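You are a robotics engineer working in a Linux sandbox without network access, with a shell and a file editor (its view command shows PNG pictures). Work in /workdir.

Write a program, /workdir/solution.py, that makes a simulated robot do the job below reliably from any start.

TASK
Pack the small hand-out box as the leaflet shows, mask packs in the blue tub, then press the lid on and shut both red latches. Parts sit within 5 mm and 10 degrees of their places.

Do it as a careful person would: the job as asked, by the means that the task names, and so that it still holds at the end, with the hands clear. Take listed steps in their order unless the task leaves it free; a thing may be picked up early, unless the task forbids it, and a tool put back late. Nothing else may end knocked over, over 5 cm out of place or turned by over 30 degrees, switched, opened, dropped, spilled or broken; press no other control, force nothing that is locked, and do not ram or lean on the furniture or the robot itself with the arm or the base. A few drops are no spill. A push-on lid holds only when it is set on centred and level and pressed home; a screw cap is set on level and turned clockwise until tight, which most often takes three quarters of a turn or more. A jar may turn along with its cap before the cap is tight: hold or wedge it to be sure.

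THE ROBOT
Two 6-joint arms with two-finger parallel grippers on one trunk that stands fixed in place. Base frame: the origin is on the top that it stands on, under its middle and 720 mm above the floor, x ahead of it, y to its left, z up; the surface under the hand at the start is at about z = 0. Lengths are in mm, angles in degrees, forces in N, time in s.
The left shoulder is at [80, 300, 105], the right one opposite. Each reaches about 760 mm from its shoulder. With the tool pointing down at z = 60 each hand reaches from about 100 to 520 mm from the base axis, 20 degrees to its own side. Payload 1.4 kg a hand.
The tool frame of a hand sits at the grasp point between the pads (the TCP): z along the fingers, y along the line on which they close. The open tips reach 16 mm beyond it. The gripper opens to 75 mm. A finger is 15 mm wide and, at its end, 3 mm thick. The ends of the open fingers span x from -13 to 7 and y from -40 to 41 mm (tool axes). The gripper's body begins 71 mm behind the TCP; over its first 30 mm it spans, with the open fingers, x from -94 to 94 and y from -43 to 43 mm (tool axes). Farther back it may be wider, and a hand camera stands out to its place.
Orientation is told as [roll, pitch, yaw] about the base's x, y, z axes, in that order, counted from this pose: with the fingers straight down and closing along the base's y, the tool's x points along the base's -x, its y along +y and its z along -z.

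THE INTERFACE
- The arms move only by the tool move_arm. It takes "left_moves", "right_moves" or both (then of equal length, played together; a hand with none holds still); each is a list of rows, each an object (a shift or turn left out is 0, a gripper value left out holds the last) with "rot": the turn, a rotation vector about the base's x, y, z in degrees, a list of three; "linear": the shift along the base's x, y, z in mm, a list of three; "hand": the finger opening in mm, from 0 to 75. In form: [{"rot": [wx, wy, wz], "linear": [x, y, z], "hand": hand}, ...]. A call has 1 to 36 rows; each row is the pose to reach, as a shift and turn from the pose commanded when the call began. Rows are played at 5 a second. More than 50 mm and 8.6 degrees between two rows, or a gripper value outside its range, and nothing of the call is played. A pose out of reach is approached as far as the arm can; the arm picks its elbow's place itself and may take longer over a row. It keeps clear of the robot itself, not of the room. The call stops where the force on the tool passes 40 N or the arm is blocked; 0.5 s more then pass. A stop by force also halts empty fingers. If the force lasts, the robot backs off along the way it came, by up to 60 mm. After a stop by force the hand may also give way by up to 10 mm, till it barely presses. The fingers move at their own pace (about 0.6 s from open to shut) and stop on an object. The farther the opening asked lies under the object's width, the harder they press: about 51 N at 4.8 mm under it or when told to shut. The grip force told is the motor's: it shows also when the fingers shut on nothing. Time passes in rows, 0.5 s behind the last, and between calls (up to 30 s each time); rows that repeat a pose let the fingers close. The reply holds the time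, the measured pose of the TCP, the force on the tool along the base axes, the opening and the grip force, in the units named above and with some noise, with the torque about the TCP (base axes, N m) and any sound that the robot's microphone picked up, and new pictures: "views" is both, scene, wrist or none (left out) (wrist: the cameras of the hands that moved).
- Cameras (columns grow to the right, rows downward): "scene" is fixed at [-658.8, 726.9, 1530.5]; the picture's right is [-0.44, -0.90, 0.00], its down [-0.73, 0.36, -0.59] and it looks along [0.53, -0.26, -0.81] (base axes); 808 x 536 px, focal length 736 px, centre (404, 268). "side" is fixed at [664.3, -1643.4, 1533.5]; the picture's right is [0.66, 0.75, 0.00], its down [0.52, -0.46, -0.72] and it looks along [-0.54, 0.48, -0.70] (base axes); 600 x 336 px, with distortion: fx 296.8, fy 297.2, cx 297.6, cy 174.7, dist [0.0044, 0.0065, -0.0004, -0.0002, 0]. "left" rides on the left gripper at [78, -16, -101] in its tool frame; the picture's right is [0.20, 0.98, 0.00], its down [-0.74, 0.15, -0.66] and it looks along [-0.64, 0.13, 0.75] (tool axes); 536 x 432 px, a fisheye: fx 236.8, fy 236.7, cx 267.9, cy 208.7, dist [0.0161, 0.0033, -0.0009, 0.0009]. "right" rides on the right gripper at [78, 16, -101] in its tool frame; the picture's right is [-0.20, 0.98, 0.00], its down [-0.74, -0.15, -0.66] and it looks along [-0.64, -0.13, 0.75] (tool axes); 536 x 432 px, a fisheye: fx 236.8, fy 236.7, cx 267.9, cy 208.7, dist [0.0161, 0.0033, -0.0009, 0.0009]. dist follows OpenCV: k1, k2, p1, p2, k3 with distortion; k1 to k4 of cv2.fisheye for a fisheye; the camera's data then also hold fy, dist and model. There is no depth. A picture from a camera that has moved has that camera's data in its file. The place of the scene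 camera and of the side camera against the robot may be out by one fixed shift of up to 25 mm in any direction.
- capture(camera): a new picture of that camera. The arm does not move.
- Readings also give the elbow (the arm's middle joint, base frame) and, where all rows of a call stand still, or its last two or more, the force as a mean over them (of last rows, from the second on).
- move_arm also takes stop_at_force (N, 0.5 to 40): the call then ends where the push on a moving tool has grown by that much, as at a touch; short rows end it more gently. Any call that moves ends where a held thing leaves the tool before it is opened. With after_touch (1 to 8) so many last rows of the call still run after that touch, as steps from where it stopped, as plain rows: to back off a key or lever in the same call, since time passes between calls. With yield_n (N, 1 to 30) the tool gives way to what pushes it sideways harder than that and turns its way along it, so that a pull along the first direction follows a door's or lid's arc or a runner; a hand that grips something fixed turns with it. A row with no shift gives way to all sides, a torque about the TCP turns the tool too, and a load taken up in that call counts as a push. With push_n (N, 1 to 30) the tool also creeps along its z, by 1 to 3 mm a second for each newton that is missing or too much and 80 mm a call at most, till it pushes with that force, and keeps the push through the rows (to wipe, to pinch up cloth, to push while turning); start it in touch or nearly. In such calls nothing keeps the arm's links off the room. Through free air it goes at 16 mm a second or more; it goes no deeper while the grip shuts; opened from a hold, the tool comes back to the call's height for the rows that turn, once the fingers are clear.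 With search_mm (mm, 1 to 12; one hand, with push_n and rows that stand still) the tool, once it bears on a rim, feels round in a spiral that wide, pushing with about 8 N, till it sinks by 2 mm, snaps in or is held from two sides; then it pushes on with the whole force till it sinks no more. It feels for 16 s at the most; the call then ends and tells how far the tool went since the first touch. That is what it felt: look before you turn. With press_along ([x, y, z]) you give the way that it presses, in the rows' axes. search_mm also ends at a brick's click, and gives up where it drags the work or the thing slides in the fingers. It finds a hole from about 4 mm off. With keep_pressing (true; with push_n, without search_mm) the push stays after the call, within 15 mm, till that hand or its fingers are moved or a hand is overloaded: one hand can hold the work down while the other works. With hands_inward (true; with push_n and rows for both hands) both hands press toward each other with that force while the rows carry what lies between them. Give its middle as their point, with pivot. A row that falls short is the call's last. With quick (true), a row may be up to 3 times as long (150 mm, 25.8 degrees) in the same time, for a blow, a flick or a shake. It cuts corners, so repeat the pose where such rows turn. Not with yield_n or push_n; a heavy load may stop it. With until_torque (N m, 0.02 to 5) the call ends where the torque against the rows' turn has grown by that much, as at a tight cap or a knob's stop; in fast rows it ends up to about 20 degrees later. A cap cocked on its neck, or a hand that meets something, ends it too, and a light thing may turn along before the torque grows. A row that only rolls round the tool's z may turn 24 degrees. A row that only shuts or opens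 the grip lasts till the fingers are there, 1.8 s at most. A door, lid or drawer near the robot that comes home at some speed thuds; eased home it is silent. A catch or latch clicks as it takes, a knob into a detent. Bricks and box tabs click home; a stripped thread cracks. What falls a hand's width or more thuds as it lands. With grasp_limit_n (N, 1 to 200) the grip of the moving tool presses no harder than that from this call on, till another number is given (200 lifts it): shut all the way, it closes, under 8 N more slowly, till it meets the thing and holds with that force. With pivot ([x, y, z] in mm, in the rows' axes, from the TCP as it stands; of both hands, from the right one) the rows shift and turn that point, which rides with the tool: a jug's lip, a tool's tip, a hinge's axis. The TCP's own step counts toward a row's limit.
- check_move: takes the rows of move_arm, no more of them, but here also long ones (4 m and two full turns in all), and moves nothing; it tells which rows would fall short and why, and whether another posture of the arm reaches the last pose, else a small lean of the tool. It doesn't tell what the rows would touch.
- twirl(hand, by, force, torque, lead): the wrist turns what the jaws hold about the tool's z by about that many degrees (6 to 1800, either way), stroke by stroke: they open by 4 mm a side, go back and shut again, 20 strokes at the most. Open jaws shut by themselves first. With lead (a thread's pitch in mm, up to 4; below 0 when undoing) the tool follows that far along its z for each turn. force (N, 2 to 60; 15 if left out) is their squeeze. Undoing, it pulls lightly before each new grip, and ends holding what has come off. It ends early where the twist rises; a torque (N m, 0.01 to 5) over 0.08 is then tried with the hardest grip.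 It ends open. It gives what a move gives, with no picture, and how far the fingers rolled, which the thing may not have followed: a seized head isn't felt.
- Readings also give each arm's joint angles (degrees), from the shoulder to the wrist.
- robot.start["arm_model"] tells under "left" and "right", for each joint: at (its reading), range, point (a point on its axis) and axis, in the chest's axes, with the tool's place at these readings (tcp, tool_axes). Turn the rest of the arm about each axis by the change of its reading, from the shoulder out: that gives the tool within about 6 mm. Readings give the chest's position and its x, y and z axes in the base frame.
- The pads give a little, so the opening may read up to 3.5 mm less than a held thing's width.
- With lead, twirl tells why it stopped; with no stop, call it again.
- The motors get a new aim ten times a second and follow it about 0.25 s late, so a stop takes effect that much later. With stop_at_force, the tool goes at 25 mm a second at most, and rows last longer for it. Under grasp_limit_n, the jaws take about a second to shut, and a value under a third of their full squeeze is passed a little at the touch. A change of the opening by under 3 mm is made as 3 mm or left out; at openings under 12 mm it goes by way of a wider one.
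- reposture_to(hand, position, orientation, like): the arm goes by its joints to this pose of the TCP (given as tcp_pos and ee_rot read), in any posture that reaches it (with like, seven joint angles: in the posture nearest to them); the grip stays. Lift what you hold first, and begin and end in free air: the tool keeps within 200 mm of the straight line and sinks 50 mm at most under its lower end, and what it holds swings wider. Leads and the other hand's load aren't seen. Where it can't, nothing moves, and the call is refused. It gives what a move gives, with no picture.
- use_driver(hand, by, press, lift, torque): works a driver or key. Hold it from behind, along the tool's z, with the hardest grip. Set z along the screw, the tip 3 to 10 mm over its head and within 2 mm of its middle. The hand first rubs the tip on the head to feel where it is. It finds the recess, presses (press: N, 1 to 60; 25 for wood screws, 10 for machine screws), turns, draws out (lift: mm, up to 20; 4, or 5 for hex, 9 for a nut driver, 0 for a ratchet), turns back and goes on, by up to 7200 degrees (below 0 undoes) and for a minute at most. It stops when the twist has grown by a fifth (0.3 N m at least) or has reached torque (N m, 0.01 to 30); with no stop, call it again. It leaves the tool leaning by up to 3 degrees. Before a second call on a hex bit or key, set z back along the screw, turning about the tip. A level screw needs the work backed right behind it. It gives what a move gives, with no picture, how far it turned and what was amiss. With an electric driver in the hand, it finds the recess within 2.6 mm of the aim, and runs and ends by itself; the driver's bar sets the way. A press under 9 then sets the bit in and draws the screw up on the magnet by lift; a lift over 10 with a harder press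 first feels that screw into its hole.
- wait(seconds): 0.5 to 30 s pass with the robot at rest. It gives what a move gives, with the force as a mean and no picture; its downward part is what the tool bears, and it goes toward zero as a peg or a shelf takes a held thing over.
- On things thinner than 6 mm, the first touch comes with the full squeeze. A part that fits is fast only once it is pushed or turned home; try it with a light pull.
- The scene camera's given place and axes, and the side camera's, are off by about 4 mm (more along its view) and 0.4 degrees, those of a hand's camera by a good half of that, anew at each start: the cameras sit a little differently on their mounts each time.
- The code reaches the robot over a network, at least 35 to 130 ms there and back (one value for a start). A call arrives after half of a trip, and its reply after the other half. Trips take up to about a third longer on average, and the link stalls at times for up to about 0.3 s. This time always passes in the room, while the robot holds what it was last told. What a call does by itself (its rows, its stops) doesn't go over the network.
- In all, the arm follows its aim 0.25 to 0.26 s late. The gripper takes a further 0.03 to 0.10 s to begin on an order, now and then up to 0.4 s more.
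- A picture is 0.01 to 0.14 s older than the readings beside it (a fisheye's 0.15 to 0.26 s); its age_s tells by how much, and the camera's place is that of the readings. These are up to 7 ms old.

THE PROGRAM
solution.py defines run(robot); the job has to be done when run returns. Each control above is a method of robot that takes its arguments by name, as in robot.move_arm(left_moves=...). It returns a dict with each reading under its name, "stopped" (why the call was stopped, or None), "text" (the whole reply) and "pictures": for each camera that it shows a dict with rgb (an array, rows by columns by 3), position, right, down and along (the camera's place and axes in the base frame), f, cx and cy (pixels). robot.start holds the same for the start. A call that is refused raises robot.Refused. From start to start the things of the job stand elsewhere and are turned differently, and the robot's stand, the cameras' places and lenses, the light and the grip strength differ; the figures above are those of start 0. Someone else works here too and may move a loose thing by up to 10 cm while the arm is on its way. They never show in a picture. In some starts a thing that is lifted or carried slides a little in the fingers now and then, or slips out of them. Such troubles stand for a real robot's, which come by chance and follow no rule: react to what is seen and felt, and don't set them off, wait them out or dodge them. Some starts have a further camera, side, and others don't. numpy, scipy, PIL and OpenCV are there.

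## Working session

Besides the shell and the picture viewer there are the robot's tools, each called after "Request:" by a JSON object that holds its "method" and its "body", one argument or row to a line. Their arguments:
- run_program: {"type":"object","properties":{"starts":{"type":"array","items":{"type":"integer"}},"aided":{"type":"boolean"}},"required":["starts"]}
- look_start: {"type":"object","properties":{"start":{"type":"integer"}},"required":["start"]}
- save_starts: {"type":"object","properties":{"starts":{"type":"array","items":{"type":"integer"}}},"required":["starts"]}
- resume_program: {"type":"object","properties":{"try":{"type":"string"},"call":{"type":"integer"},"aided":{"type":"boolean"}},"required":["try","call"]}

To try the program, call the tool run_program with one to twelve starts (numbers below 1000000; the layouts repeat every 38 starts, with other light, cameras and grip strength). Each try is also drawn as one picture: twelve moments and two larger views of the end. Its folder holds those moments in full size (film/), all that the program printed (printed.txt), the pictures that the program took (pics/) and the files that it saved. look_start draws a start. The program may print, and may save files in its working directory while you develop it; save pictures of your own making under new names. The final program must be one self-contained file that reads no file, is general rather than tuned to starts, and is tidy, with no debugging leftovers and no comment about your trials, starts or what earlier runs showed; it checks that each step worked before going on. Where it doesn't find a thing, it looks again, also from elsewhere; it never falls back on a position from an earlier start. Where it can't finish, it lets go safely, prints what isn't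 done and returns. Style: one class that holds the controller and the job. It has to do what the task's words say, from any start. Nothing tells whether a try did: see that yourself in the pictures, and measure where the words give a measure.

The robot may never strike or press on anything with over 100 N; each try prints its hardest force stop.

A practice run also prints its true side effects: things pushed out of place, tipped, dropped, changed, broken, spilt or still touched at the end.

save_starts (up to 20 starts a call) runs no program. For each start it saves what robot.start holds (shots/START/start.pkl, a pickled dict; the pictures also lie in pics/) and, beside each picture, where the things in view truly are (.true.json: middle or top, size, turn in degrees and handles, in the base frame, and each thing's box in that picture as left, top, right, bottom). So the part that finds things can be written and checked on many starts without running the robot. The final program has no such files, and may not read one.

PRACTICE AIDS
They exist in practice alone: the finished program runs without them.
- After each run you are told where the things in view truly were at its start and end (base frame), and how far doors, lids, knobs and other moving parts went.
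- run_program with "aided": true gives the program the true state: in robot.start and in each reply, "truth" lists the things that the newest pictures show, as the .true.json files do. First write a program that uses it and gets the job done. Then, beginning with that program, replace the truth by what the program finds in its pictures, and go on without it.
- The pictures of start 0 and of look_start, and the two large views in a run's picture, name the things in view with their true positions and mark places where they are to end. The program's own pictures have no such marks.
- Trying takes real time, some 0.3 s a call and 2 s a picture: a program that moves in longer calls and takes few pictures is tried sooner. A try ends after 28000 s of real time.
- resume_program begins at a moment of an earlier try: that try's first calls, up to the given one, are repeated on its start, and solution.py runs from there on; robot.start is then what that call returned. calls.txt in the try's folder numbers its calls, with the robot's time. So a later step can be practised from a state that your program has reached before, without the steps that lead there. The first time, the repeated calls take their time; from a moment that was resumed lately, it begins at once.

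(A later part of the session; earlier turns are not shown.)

```bash
cd /workdir; sed -n 2020,2373p solution.py
```

```text
    def check_load(self, hand, thing):
        """Looks at a carried thing and at what lies below it."""
        slid = self.scene.slid(self.shot(hand), thing)
        if not slid:
            self.scene.loosen([thing], thing.play(), apply(thing.T, thing.grip.at))
        self.look(hand)

    @staticmethod
    def aim(thing, frame, place):
        """Tells for each height the tool's pose that holds a thing over a place on the frame (or on the table), as last seen."""
        return lambda rise: raised(frame.T @ place if frame else place, rise) @ inv(thing.T)

    def height(self, hand, thing, goal):
        return gap(self.tool(hand) @ thing.T, goal(0) @ thing.T)[2]

    def hover(self, hand, thing, goal, entry):
        """Carries a thing to above its goal, and looks."""
        self.travel(hand, self.scene.aloft(hand, goal(entry + 9), self.bulk(hand)), look=True, wind=True)
        self.scene.shaken()
        self.check_load(hand, thing)

    def come_over(self, hand, thing, goal, entry):
        """Brings a thing from there to just over the mouth of its place."""
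        self.sink(hand, goal(entry + 9))
        self.check_load(hand, thing)
        self.line_up(hand, goal, entry + 3, 1.2)

    def lower(self, hand, thing, goal, to, within, pushes=(0, 1)):
        """Lowers a thing to a height over its goal, or until it stands. Tells whether it came within so much of that."""
        for push in pushes:
            self.glide(hand, goal(to), 4, gently=push)
            if self.height(hand, thing, goal) < to + within:
                return True
        return False

    def enter(self, hand, thing, frame, place, slants):
        """Brings a thing into the mouth of its place. Tells whether it went in. A slant is an end and an angle:
        a pack goes in with that end first, slides down the slot's wall with it until the other end is in too, and is levelled."""
        entry = ENTRY[thing.kind]

        def goal(end, angle, shift):
            return self.aim(thing, frame, slanted(place, end, angle, shift))

        def inside(angle):
            return entry - 14 - 100 * np.sin(np.radians(angle))

        end, angle = next(((end, angle) for end, angle in slants if self.scene.can_visit(
            hand, thing, [goal(end, angle, -2)(rise) for rise in (inside(angle), entry + 9)])), (0, 0))
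        self.hover(hand, thing, goal(end, angle, -4.5), entry)
        self.come_over(hand, thing, goal(end, angle, -4.5), entry)
        entered = self.lower(hand, thing, goal(end, angle, -4.5), entry - 16, 5)
        if entered and end:
            self.glide(hand, goal(end, angle, 5)(entry - 16), 3, gently=3)
            self.lower(hand, thing, goal(end, angle, 4), inside(angle), 6)
            self.glide(hand, goal(end, 0, 7)(inside(angle)), 3, gently=3)
        return entered

    def insert(self, hand, thing, frame, place):
        """Lowers a carried thing into its place on the frame. Tells whether it stands as deep as it should."""
        goal, inward = self.aim(thing, frame, place), -np.sign(place[0, 0])
        slants = [(inward, 9), (-inward, 9), (inward, 7), (-inward, 7)]
        for dodge in DODGES:
            hooked = thing.kind == 'wipes' or thing.kind == 'mask' and thing.knocked
            if self.enter(hand, thing, frame, pose(dodge) @ place, slants * hooked):
                self.lower(hand, thing, goal, -4, 8)
                if self.height(hand, thing, goal) < 8.5:
                    return True
            thing.knocked = True
            self.hover(hand, thing, goal, ENTRY[thing.kind])
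            swung = norm(gap(inv(thing.T), thing.grip.G)[3:])
            if swung > 15 and thing.kind != 'bottle' or not self.scene.can_visit(hand, thing, [goal(0), goal(ENTRY[thing.kind])]):
                break
        return False

    def seat(self, hand, lid, box, place):
        """Sets the lid on the box and presses it home. The lid hides the box, so the box is first looked at from either side."""
        goal = self.aim(lid, box, place)
        for _ in range(2):
            for y in sorted((-110, 110), key=lambda y: norm((apply(box.T, (0, y, 0)) - self.tool(hand)[:3, 3])[:2])):
                sides = [self.aim(lid, box, pose((x, y, 0)) @ place) for x in (0, -50, 50, -100, 100)]
                tools = np.array([self.scene.aloft(hand, side(34), self.bulk(hand)) for side in sides])
                fine = (self.scene.faults(tools, self.bulk(hand)) < 30) & (margin(self.scene.readings(hand, tools)) > 1)
                if fine.any():
                    self.hover(hand, lid, sides[np.argmax(fine)], 25)
            self.travel(hand, self.scene.aloft(hand, goal(30), self.bulk(hand)), wind=True)
            self.come_over(hand, lid, goal, ENTRY['lid'])
            rest = self.force(hand)
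            self.heard.clear()
            self.glide(hand, goal(-4), 4, gently=0)
            for radius in (0, 6, 11):
                if radius:
                    self.wiggle(hand, radius)
                if self.height(hand, lid, goal) < 6:
                    self.press(hand, np.zeros(3), rest, 'snap')
                if 'snap' in self.heard:
                    return True
        return False

    def stand(self, hand, thing, frame, place):
        """Stands a carried thing on a free spot."""
        goal = self.aim(thing, frame, place)
        if thing.knocked:
            self.travel(hand, self.scene.aloft(hand, goal(40), self.bulk(hand)), wind=True)
            self.sink(hand, goal(35))
        else:
            self.hover(hand, thing, goal, 10)
            self.come_over(hand, thing, goal, 10)
        self.lower(hand, thing, goal, -4, 8, (0, 1, 5))
        self.let_go(hand, thing, [raised(laid(thing.kind, self.tool(hand) @ thing.T), place[2, 3] if frame else 0)])

    def let_go(self, hand, thing, guesses):
        """Opens the hand a little, lifts it off to one side and sees in which of the guessed poses the thing has come to rest."""
        scene = self.scene
        scene.release(thing, self.tool(hand), (2, 2, 1.5, 2, 1.5, 2))
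        self.fingers(hand, thing.grip.thickness + 2 * (10 if thing.kind == 'lid' else RELEASE))
        way = scene.climb(hand, self.tool(hand), self.bulk(hand), 35)
        asides = np.array([scene.eased(hand, pose(y * way[-1][:3, 1] * (1, 1, 0) + 10 * UP) @ way[-1]) for y in (-80, 80)])
        self.go(hand, way[1:] + [asides[np.argmin(scene.visit_costs(hand, asides, Room([]), 30, 0))]], look=True)
        self.scene.shaken()
        self.judge(hand, thing, guesses)

    def judge(self, hand, thing, guesses):
        """Finds from the newest picture how a thing rests, and whether that is in its place."""
        container = self.container(thing.kind)
        before = container.T
        self.look(hand, unsure=thing)
        shot = self.shot(hand)
        shot.slack = self.slack[hand]
        if not self.scene.settle(shot, thing, [container.T @ inv(before) @ T for T in guesses]):
            self.forget(thing, thing.T)
            return
        shift, turn = self.misfit(thing, thing.T)
        thing.packed = 'snap' in self.heard if thing.kind == 'lid' else norm(shift) < 6 and turn < 8
        if thing.packed and thing.kind != 'lid':
            self.scene.tie(thing, container, self.nearest_place(thing.kind, thing.T))

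    def restings(self, thing, T):
        """The ways a thing near T may rest at its place: right, or a pack with one end up on the slot's wall."""
        place = self.nearest_place(thing.kind, T)
        angle = np.degrees(np.arcsin((ENTRY[thing.kind] - 6) / 100))
        return [place] + [slanted(place, end, angle, -5) for end in (1, -1) if thing.kind in ('mask', 'wipes')]

    def deliver(self, hand, thing, place):
        """Packs a carried thing."""
        if not (self.seat if thing.kind == 'lid' else self.insert)(hand, thing, self.container(thing.kind), place):
            raise Setback(f'a {thing.kind} would not go in')
        self.let_go(hand, thing, self.restings(thing, self.tool(hand) @ thing.T))

    def set_aside(self, thing):
        """Stands a carried thing on the table near by."""
        if thing.knocked and thing.kind != 'bottle':
            thing.T = inv(thing.grip.G)
        self.park(other(thing.holder))
        self.stand(thing.holder, thing, None, self.scene.aside(thing.holder, thing, self.tool(thing.holder)))

    def pass_over(self, thing):
        """Holds out a thing that was picked up lying, and takes it by its top with the other hand."""
        giver, scene = thing.holder, self.scene
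        carry = scene.handover(thing, giver, thing.T, thing.grip.thickness)
        if carry.cost == np.inf:
            self.set_aside(thing)
            return
        thing.tries[carry.hand] += 1
        self.park(carry.hand)
        self.travel(giver, carry.place @ inv(thing.T), look=True)
        self.check_load(giver, thing)
        carry.thing = scene.add(thing.kind, self.tool(giver) @ thing.T, (2, 2, 3, 1.5, 1.5, 1.5))
        try:
            self.take(carry)
        finally:
            if carry.thing in scene.things:
                scene.remove(thing if carry.thing.holder else carry.thing)
        if carry.thing.holder:
            self.fingers(giver, thing.grip.opening(0, 9))
            self.glide(giver, self.tool(giver) @ pose((0, 0, -80)), 12)
            self.swing_out(giver)
            self.park(giver)
            self.mind_load(carry.hand)
            scene.loosen([carry.thing], (1.5, 0.2, 1, 0.3, 3, 0.3), apply(carry.thing.T, carry.grip.at))

    def drag(self, carry, squeeze):
        """Slides a thing over the table."""
        hand, thing = carry.hand, carry.thing
        if not self.reach(carry):
            return
        self.fingers(hand, 0, grasp_limit_n=squeeze)
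        hold = inv(thing.T) @ self.tool(hand)
        d = gap(carry.place @ carry.turn, thing.T)
        self.go(hand, [raised(nudge(thing.T, d * f), 1) @ hold for f in np.linspace(0.1, 1, 10)], 0.35)
        self.glide(hand, carry.place @ carry.turn @ hold)
        T = self.tool(hand) @ inv(hold)
        self.fingers(hand, self.scene.opening(thing, carry.grip, carry.lean) + 4)
        thing.T = flat(*T[:2, 3], heading(T), thing.T[2, 3])
        self.scene.doubt(thing, STANDING / 2, anew=True)
        self.glide(hand, self.tool(hand) @ pose((0, 0, -30)), 10, look=True)
        self.look(hand)

    def advance(self, kind):
        """Makes one trip toward packing the things of a kind. One that sits askew in the box is seen to first."""
        places, loose = self.vacant(kind), self.loose(kind)
        askew = [thing for thing in loose if self.scene.in_box(thing)]
        carry = self.scene.choose(askew or loose, places)
        if carry.cost == np.inf:
            next(self.sweep((askew or loose)[0].T[:3, 3]))
            raise Setback(f'a {kind} is out of reach')
        carry.thing.tries[carry.hand] += 1
        if carry.place is None:
            self.take(carry)
            return
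        final = any(carry.place is place for place in places)
        frame = self.container(kind) if final else self.all('box')[0] if carry.place[2, 3] > 9 else None
        place = (inv(frame.T) if frame else np.eye(4)) @ carry.place @ carry.end_turn
        if carry.drag:
            self.drag(carry, 10)
        elif self.take(carry):
            if final:
                self.deliver(carry.hand, carry.thing, place)
            else:
                self.stand(carry.hand, carry.thing, frame, place)

    # ------------------------------------------------------------ the latches

    def sight(self, hand, lid, turn):
        """Looks at a latch. Returns its hinge and its angle; the angle is None if the latch doesn't show."""
        shot = self.shot(hand)
        self.scene.doubt(lid, (3, 3, 0.3, 0.1, 0.1, 0.8))
        self.look(hand)
        expected = lid.T @ turn @ HINGE
        hinge, angle, share = self.scene.sight_latch(shot, expected)
        if share < 0.6:
            return expected, None
        if norm(gap(hinge, expected)) > 8:
            lid.T = hinge @ inv(turn @ HINGE)
        return hinge, angle

    def swing(self, hand, hinge, R):
        """Lifts a latch up to its catch with the side of the closed fingers."""
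        self.go(hand, [hinge @ before_latch(R, 45)], 0.4)
        self.glide(hand, hinge @ before_latch(R, 30))
        if not self.glide(hand, hinge @ before_latch(R, 0), 5, gently=3) and gap(self.tool(hand), hinge @ before_latch(R, 0))[2] > 4:
            return
        self.glide(hand, hinge @ pose((2, 0, 0)) @ behind_latch(R, -12))
        end = hinge @ pose((-3, 0, 0)) @ behind_latch(R, 88)
        arc = [self.reading(hand, hinge @ behind_latch(R, angle)) for angle in range(-10, 89, 7)]
        if self.play(hand, [self.read(hand)] + arc):
            self.glide(hand, end)
        self.glide(hand, pose(18 * hinge[:3, 0]) @ self.tool(hand))

    def fasten(self, lid, turn):
        """Shuts one latch: swings it up, then presses on its lip. Tells whether it is home."""
        hinge = lid.T @ turn @ HINGE
        _, hand, swinging, pressing = self.scene.latching(hinge)
        self.park(other(hand), bool(hinge[0, 3] < 200))
        self.heard.clear()
        self.travel(hand, hinge @ before_latch(swinging, 70), 0, look=True)
        hinge, angle = self.sight(hand, lid, turn)
        if angle is None:
            return False
        if angle < 72:
            self.swing(hand, hinge, swinging)
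        self.travel(hand, raised(hinge @ on_latch(pressing, 82), 20), look=True)
        hinge, angle = self.sight(hand, lid, turn)
        if 'click' not in self.heard and (angle or 0) > 68:
            def goal(rise):
                return raised(hinge @ on_latch(pressing, min(angle, 86)), rise)

            self.line_up(hand, goal, 12, 1.5)
            rest = self.force(hand)
            self.glide(hand, goal(-5), 3, gently=0)
            self.press(hand, -0.42 * hinge[:3, 0], rest, 'click')
            self.lift(hand, 20, look=True)
            angle = self.sight(hand, lid, turn)[1]
        return 'click' in self.heard and (angle or 0) > 62

    def shift_box(self, carry):
        """Slides the closed box by the bar on its lid."""
        if carry.cost == np.inf:
            raise Setback('the bar on the lid is out of reach')
        lid = carry.thing
        lid.tries[carry.hand] += 1
        try:
            self.drag(carry, SQUEEZE['lid'])
        finally:
            lid.T = lid.T @ inv(carry.turn)

    def close(self):
        """Makes one move toward shutting the latches. From now on the lid stands for the whole box."""
        lid = self.all('lid')[0]
        if self.home is None:
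            self.home, lid.tries = lid.T, dict.fromkeys(SIDE, 0)
            for thing in [thing for thing in self.scene.things if thing is not lid]:
                self.scene.remove(thing)
        carry = self.scene.make_room(lid, self.unlatched)
        if carry:
            self.shift_box(carry)
            return
        self.unlatched.reverse()
        if self.fasten(lid, self.unlatched[0]):
            self.unlatched.pop(0)

    def displaced(self):
        """Whether the closed box stands well off its place."""
        off = np.zeros(6) if self.home is None else gap(self.all('lid')[0].T, self.home)
        return bool(norm(off[:2]) > 32 or abs(off[5]) > 20)

    # ------------------------------------------------------------ the whole job

    def load(self):
        return next((thing for thing in self.scene.things if thing.holder), None)

    def missing(self):
        """What is still to be done, in its order."""
        parts = [kind for kind in ORDER for _ in range(COUNTS[kind] - sum(thing.packed for thing in self.all(kind)))]
        return parts * ('lid' in parts) + ['latch'] * len(self.unlatched) + ['box back in its place'] * self.displaced()

    def step(self):
        """Does the next thing that the job needs."""
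        kind = self.missing()[0]
        if not self.scene.things:
            self.survey()
        elif self.astray:
            self.find_kit()
        elif self.load():
            (self.set_aside if self.load().grip.by_top else self.pass_over)(self.load())
        elif kind == 'latch':
            self.close()
        elif kind not in ORDER:
            self.shift_box(self.scene.bring_home(self.all('lid')[0], self.home))
        elif self.lacking() and (self.last_seen is not None or not self.loose(kind)):
            self.search()
        else:
            self.advance(kind)

    def attempt(self, action, *args):
        try:
            action(*args)
        except (Setback, self.robot.Refused) as why:
            print('Setback:', why)

    def run(self):
        steps = Counter()
        while self.missing() and steps[len(self.missing())] < PATIENCE and self.hindrances < HINDRANCES:
            steps[len(self.missing())] += 1
            self.attempt(self.step)
        if self.load():
            self.attempt(self.set_aside, self.load())
        for hand in SIDE:
            self.attempt(self.park, hand)
        print('Not done: ' + ', '.join(self.missing()) if self.missing() else 'The box is packed and shut.')


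def run(robot):
    Packer(robot).run()
```

```bash
cd /workdir; sed -n 1105,1400p solution.py
```

```text
            found.append((*match(best), best))
        score, area, best = max(found, key=lambda f: f[0])
        return hinge @ pose(best[:3]), best[3], (1 + score / max(area, 1)) / 2

    def grasp(self, thing, hand, tool, grip):
        """The pads have closed on a thing: they have centred it and turned it to lie flat on them."""
        T = inv(tool) @ thing.T
        at, across = apply(T, grip.at), T[:3, :3] @ grip.across
        turn = Rotation.align_vectors([(0, np.sign(across[1]), 0)], [across])[0].as_matrix()
        thing.T, thing.holder, thing.grip = pose(at * (1, 0, 1), turn) @ pose(-at) @ T, hand, grip
        self.doubt(thing, np.full(6, 0.05), anew=True)
        self.loosen([thing], (0.6, 0.4, 1.5, 0.5, 1, 0.5), apply(thing.T, grip.at))

    def release(self, thing, tool, doubt):
        thing.T, thing.holder, thing.knocked = tool @ thing.T, None, False
        self.doubt(thing, doubt, anew=True)


# ---------------------------------------------------------------- planning

# How far each kind goes straight down into its place.
ENTRY = {'tub': 50.0, 'mask': 46.0, 'wipes': 30.0, 'bottle': 30.0, 'lid': 14.0}
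# The gap at each pad on the way to a thing and after letting it go.
OPEN, RELEASE = 7.0, 3.0
TIP = 16.5
# How far hand and load keep above all else on their way over the table.
HEADROOM = 16.0
# How far the hand may lean across its closing line when it takes a thing; the thing then tips to meet the pads.
LEANS = {'tub': (0, 12, 22, 32, 42), 'mask': (0, -12, 12, -22, 22, -32, 32), 'bottle': (0,), 'lid': (0, -10, 10)}
LEANS['wipes'] = LEANS['mask']
DRAG_LEANS = (0, -12, 12, -24, 24, -34, 34, -44, 44)
# The camera mast and the arms' feet.
FIXTURES = [slab(-51, 51, -51, 51, 0, 57), slab(-35, 35, -35, 35, 0, 96), slab(-90, 19, -19, 19, 0, 700)] + [
    b + (60, y, 0) for y in (-300, 300) for b in (slab(-40, 40, -105, 105, 0, 22), slab(-62, 62, -62, 62, 0, 160))]

# The room that the turning shoulders take, and the layer over the table in which things stand.
SHOULDERS = [slab(-75, 75, -75, 75, 0, 220) + (60, y, 0) for y in (-300, 300)], np.eye(4)
LAYER = [slab(-900, 1100, -1200, 1200, 0, 85)], np.eye(4)
# Poses from which to take a closer look at something.
STATIONS = {hand: np.array([polar(hand, out, r, z, pitch, turn) for out in range(-70, 81, 15) for r in range(130, 490, 50)
                            for z in (140, 200) for pitch in (-40, -20, 0, 15) for turn in range(-100, 101, 50)]) for hand in SIDE}


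class Grip:
    """A way to take a thing: the tool's pose G in the thing's frame, and the thickness between the pads. The hand comes
    from the thing's top, turned by R and then tilted about its closing line. The fingertips pass the point at by depth.
    A bar, which has no wall below it, is taken less deep when the hand leans."""

    def __init__(self, at, R, tilt, thickness, cost, depth, flip=0, bar=False):
        self.at, self.across, self.up, self.by_top = np.array(at, float), R[:, 1], R[:, 2], R[2, 2] > 0.9
        self.G = pose(at, R @ rz(flip) @ ry(tilt) @ DOWN) @ pose((0, 0, depth - TIP))
        self.tilt, self.thickness, self.cost, self.depth, self.bar = tilt, thickness, cost + (tilt / 30) ** 2, depth, bar

    def leaned(self, lean):
        leaning = rotv(lean * np.cross(self.up, self.across))
        return pose(self.at, leaning) @ pose(-self.at) @ self.G @ pose((0, 0, -self.bar * min(abs(lean) / 4, 5)))

    def opening(self, lean, room=OPEN):
        if self.bar:
            return self.thickness + 2 * room
        return min((self.thickness + 2 * room + 2 * self.depth * abs(np.sin(np.radians(lean)))) / np.cos(np.radians(lean)), 75)


TILTS = np.arange(-42, 43, 7)
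PACKS = {'mask': 18, 'wipes': 21}
GRIPS = {
    'bottle': [Grip((0, 0, 58), rz(0), t, 17.5, 0, 9.5) for t in TILTS],
    'lid': [Grip((x, 0, 31), rz(0), t, 18, abs(x) / 15, 13.5, bar=True) for t in TILTS for x in (0, -15, 15, -30, 30)],
    'tub': [Grip((54, y, 37), rz(-90), t, 3, abs(y) / 40, 10.5, f) for t in TILTS[1:-1] for f in (0, 180) for y in np.arange(-72, 73, 18)]
           + [Grip((x, 93, 37), rz(0), t, 3, 1 + abs(x) / 40, 10.5, f) for t in TILTS[1:-1] for f in (0, 180) for x in (0, -25, 25)],
    **{kind: [Grip((x, 0, 47), rz(0), t, thickness, (x / 25) ** 2, 11.5) for t in TILTS for x in (0, -17, 17, -32, 32)]
       for kind, thickness in PACKS.items()},
}
# Ways to pick up what has fallen over, in sets of one thickness: a pack from its face, or from its bottom or end.
HOLDS = {
    'bottle': [[Grip((0, 0, 19), ry(90), t, 26, 0, 6, f) for t in TILTS[::2] for f in (0, 180)]],
    **{kind: [[Grip((x, 0, 28), rx(-90), t, 56, 1 - abs(x) / 30, 4.5, f) for t in TILTS[::2] for f in (0, 180) for x in (-28, -12, 12, 28)],
              [Grip(at, R, t, thickness, 0, 11.5, f) for t in TILTS[::2] for f in (0, 180)
               for at, R in (((-15, 0, 9), rx(180)), ((15, 0, 9), rx(180)), ((37, 0, 22), ry(90)))]] for kind, thickness in PACKS.items()},
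}


def turns(kind):
    """The turns that leave a thing looking the same."""
    return np.array([flat(0, 0, a) for a in range(0, 360, 15 if kind == 'bottle' else 180)])


def slanted(place, end, angle, shift):
    """A pack's pose near its place, with one end (1 or -1) dipped by an angle and that end's lower corner shifted outward."""
    return place @ pose((end * (50 + shift), 0, 0), ry(end * angle)) @ pose((-end * 50, 0, 0))


def hand_points(width):
    """Points on the hand, each with the room that it wants."""
    along, back, thick = np.array(FINGER).T
    points = []
    for z in (16.5, 10, 4, -2, -9, -16, -23, -30, -38, -46, -54, -70):
        b, t = np.interp(-z, -along, back), np.interp(-z, -along, thick)
        points += [(x, s * (width / 2 + y), z, max(0, -z / 14 - 1)) for x in np.linspace(7, b, 2 + int((7 - b) / 14))
                   for s in (1, -1) for y in ((0, t) if x in (7, b) else (t,))]
    points += [(x, y, -78, 8) for x in (-90, -65, -40, -15, 5) for y in (-40, 0, 40)]
    points += [(80, y, -103, 22) for y in (-14, 14)] + [(35, 0, -108, 20)] + [(-44, 0, z, 48) for z in (-120, -165)]
    return np.array(points, float)


def thing_points(thing, T):
    """Points round the bottom and the top of a thing at T."""
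    low, high = thing.bounds
    V = corners(np.array([low, high if thing.kind != 'lid' else high * (1, 1, 0.3)]))
    parts = [spread(V, np.array([0, 2, 6, 4, 0]) + k, 14.0) for k in (0, 1)]
    P = np.vstack([V] + [V[a] + (V[b] - V[a]) * f for a, b, f in parts])
    return np.c_[apply(T, P), np.zeros(len(P))]


class Room:
    """Solids on the table as upright prisms. One that is as long as it is wide counts as round."""

    def __init__(self, placed):
        self.prisms = []
        for solids, T in [(FIXTURES, np.eye(4))] + placed:
            axis = T[:3, np.argmin(np.abs(T[2, :2]) + (0, 0.2))]
            R = rz(np.degrees(np.arctan2(axis[1], axis[0])))
            for solid in solids:
                P = apply(T, corners(solid)) @ R
                half = np.ptp(P, axis=0)[:2] / 2
                radius = half.min() if np.ptp(half) < 1 else 0
                self.prisms.append((R[:2, :2], (P.max(0) + P.min(0))[:2] / 2, half - radius, radius, P[:, 2].max()))

    def clearance(self, Ts, points, enough=12.0):
        """For each pose, the least room that the points riding on it have."""
        P = carried(Ts, points)
        low = P[..., 2] - points[:, 3]
        lowest, span = low.min(1), (norm(points[:, :3]) + points[:, 3]).max() + enough
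        out = np.minimum(lowest + 1, enough)
        for R, middle, half, radius, top in self.prisms:
            near = np.flatnonzero((lowest < top + enough) & (np.max(np.abs(Ts[:, :2, 3] @ R - middle) - half, 1) < span + radius))
            i, j = np.nonzero(low[near] < top + enough)
            if len(i):
                x, y = (np.abs(P[near[i], j, :2] @ R - middle) - half).T
                aside = np.where((x > 0) & (y > 0), np.hypot(x, y), np.maximum(x, y)) - radius - points[j, 3]
                np.minimum.at(out, near[i], np.maximum(aside, low[near[i], j] - top))
        return out


def leaflet_depth(Ts, points):
    """How deep the points come into the region where the leaflet stands."""
    P = carried(Ts, points)
    return np.max(np.minimum(P[..., 0] + points[:, 3] - 550 - 0.4 * P[..., 2], 200 - P[..., 1]), 1).clip(0)


def shoulder_depth(hand, Ts, points):
    """How deep the points come into the margin that the robot keeps round the arm's own shoulder."""
    P = carried(Ts, points) - shoulder(hand)
    return np.max(np.minimum(78 - norm(P[..., :2]), 70 - P[..., 2]) + points[:, 3], 1).clip(0)


def finger_edges(R):
    """The four long edges of the closed fingers, held as R, from their tips up."""
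    return np.array([[(x, s * thick, z) for z, back, thick in FINGER for x in [(7.5, back)[k]]] for k in (0, 1) for s in (1, -1)]) @ R.T


def overhang(R):
    """How far from upright the inner side of such fingers is near the tips. The more, the better it lifts a latch."""
    edges = finger_edges(R)
    low, high = [min(np.interp(edges[:, 0, 2].max() + z, edge[:, 2], edge[:, 0]) for edge in edges) for z in (3, 11)]
    return np.degrees(np.arctan2(high - low, 8))


def behind_latch(R, angle):
    """Where such fingers bear on a latch from outside when it stands at an angle; told from its hinge."""
    edges = finger_edges(R)
    points = np.vstack([corners(part) for part in LATCH]) @ ry(angle)
    past = np.interp(angle, (-12, 90), (9, 4))
    inner = edges[np.argsort([np.interp(edges[:, 0, 2].max() + past, edge[:, 2], edge[:, 0]) for edge in edges])[:2]]
    height = points[-2, 2] - past - inner[:, 0, 2].mean()
    out = max(np.max(points[:, 0] - np.interp(points[:, 2] - height, edge[:, 2], edge[:, 0], left=99)) for edge in edges)
    return pose((out, -np.interp(points[-2, 2] - height, inner[0, :, 2], inner[:, :, 1].mean(0)), height), R)


def before_latch(R, rise):
    """Where such fingers pass by an open latch on their way down to it."""
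    return pose((9 + min(rise, 20) * np.tan(np.radians(overhang(R))), 0, rise)) @ behind_latch(R, -12)


def on_latch(R, angle):
    """Where closed fingers, held as R, stand on a latch's lip; told from its hinge."""
    tip = corners(slab(-10, 7.5, -2.8, 2.8, TIP, TIP)) @ R.T
    lowest = np.average(tip, 0, np.exp(-tip[:, 2]))
    return pose(ry(-angle) @ (27.7, 0, 11.5) - lowest, R)


def attitudes(tilts, spins):
    """Ways to hold the hand at a latch: tilted to point inward, leaning along the hinge, and spun."""
    return [(tilt, lean, ry(tilt) @ rx(lean) @ rz(spin) @ DOWN) for tilt in tilts for lean in range(-45, 46, 15) for spin in spins]


# The ways to swing a latch up and to press it home: how awkward each is, and poses that the tool comes to.
SWINGS = [(((overhang(R) - 40) / 8) ** 2 + (lean / 40) ** 2, [before_latch(R, 0), before_latch(R, 25), behind_latch(R, 35), behind_latch(R, 85)])
          for _, lean, R in attitudes(range(18, 55, 6), range(-90, 91, 30)) if 10 < overhang(R) < 46]
PRESSES = [(((tilt - 10) / 12) ** 2 + (lean / 16) ** 2, [on_latch(R, 82)]) for tilt, lean, R in attitudes(range(-16, 25, 8), (0, 90, -90, 180))]


class Carry:
    """One trip of a thing: who takes it and how, and where it goes. Both turns are of its like turns."""

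    def __init__(self, cost=np.inf, hand=None, thing=None, grip=None, lean=0, turn=None, place=None, end_turn=None, drag=False):
        self.cost, self.hand, self.thing, self.grip, self.lean = cost, hand, thing, grip, lean
        self.turn, self.place, self.end_turn, self.drag = turn, place, end_turn, drag


def cheapest(carries):
    return min(carries, key=lambda carry: carry.cost, default=Carry())


class Planner(Finder):
    """A scene that can also work out how to carry its things."""

    def standing(self, *without):
        """What is in the hand's way. A pack in its slot gives way a little."""
        return [([b * (1, 0.75 if t.packed and t.kind in ('mask', 'wipes') else 1, 1) for b in t.solids + t.clear_solids], t.T)
                for t in self.things if not t.holder and t not in without]

    def readings(self, hand, Ts):
        return ik(hand, inv(self.foot(hand)) @ Ts) - self.errors[hand][:6]

    def eased(self, hand, T):
        """T, with the tool pitched outward as far as the wrist needs it."""
        axis = unit(np.cross(T[:3, 3] - shoulder(hand), UP))
        tries = np.tile(T, (45, 1, 1))
        tries[:, :3, :3] = Rotation.from_rotvec(np.outer(np.arange(45), axis), degrees=True).as_matrix() @ T[:3, :3]
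        q = self.readings(hand, tries)
        return tries[np.argmax(np.minimum(np.minimum(HIGH[3] - q[:, 3], q[:, 2] - LOW[2]), 3))]

    def aloft(self, hand, T, points):
        """T, raised until the points on the hand are clear of all that stands on the table."""
        top = max([75] + [t.top() for t in self.things if not t.holder])
        for _ in range(3):
            lowest = np.min(apply(T, points[:, :3])[:, 2] - points[:, 3])
            T = self.eased(hand, raised(T, max(top + HEADROOM - lowest, 0)))
        return T

    def climb(self, hand, T, points, least=0):
        """Poses from T straight up."""
        top = self.aloft(hand, raised(T, least), points)
        rises = np.linspace(0, top[2, 3] - T[2, 3], 2 + int((top[2, 3] - T[2, 3]) / 15))[1:-1]
        return [T] + [self.eased(hand, raised(T, rise)) for rise in rises] + [top]

    def wall_depth(self, Ts, points):
        return np.max(carried(Ts, points)[..., 1] + points[:, 3] + 12 - self.wall, 1).clip(0)

    def trespass(self, Ts, points):
        """How badly the points on a hand, or the wrist over them, come too near the leaflet or the wall."""
        return leaflet_depth(Ts, points) + 8 * self.wall_depth(Ts, np.vstack([points, (-CRANK, 0, -HAND - WRIST, 88)]))

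    def faults(self, Ts, points):
        """How much too near the points on a hand come to anything at each of the poses."""
        return self.trespass(Ts, points) + 4 * (12 - Room(self.standing() + [SHOULDERS]).clearance(Ts, points))

    def route(self, hand, start, goal, points, stops):
        """Tool poses from start to goal: up, across and down, drawing the hand in or out where the way asks for it.
        The more often the arm has been stopped on its way, the farther the hand is drawn in."""
        up, down = self.climb(hand, start, points), self.climb(hand, goal, points)[::-1]
        a, b = ik(hand, up[-1]), ik(hand, down[0])
        found = []
        for k, r in enumerate([(None, 380, 300, 220), (300, 220), (220,)][stops]):
            bend = 0 if r is None else (ik(hand, polar(hand, 0, r, 170, -10)) - (a + b) / 2) * (0, 1, 1, 1, 1, 0)
            shares = np.linspace(0, 1, 3 + int(np.abs(b - a).max() / 6))[1:-1]
            way = np.array([self.aloft(hand, fk(hand, a + (b - a) * f + bend * np.sin(np.pi * f) ** 0.7), points) for f in shares])
            fault = self.faults(way, points).max()
            found.append((fault + 6 * k, way))
            if fault < 6:
                break
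        return up + list(min(found, key=lambda f: f[0])[1]) + down

    def visit_costs(self, hand, Ts, room, width, straight):
        """What it costs to come down to each of the tool poses; infinite where the arm can't."""
        shape, Ts = Ts.shape[:-2], Ts.reshape(-1, 4, 4)
        q = self.readings(hand, Ts)
        slack = np.minimum(margin(q), margin(self.readings(hand, raised(Ts, straight))))
        cost, points = np.full(len(Ts), np.inf), hand_points(width)
        at_mast = (q[:, 0] > 79) & (q[:, 1] > -15)
        possible = np.flatnonzero((slack > 2.5) & (np.abs(q[:, 0]) < 112) & ~at_mast)
        for k in np.array_split(possible, 1 + len(possible) // 1000) if len(possible) else []:
            clear = room.clearance(Ts[k], points)
            cost[k] = np.where(clear > 1.2, 6 / clear.clip(1) + 4 / (slack[k] - 1) + (np.maximum(55 - q[k, 2], 0) / 20) ** 2
                               + (q[k, 5] / 130) ** 4 + self.trespass(Ts[k], points) / 15 + shoulder_depth(hand, Ts[k], points) / 3, np.inf)
        return cost.reshape(shape)

    def can_visit(self, hand, load, Ts):
        """Whether the arm reaches the tool poses with the hand clear of all but its load."""
        Ts = np.array(Ts)
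        clear = Room(self.standing()).clearance(Ts, hand_points(load.grip.thickness))
        return margin(self.readings(hand, Ts)).min() > 0 and clear.min() > -1

    def viewpoints(self, at):
        """A hand, and three poses from which its camera has a free view of a point, from near by and from different sides."""
```

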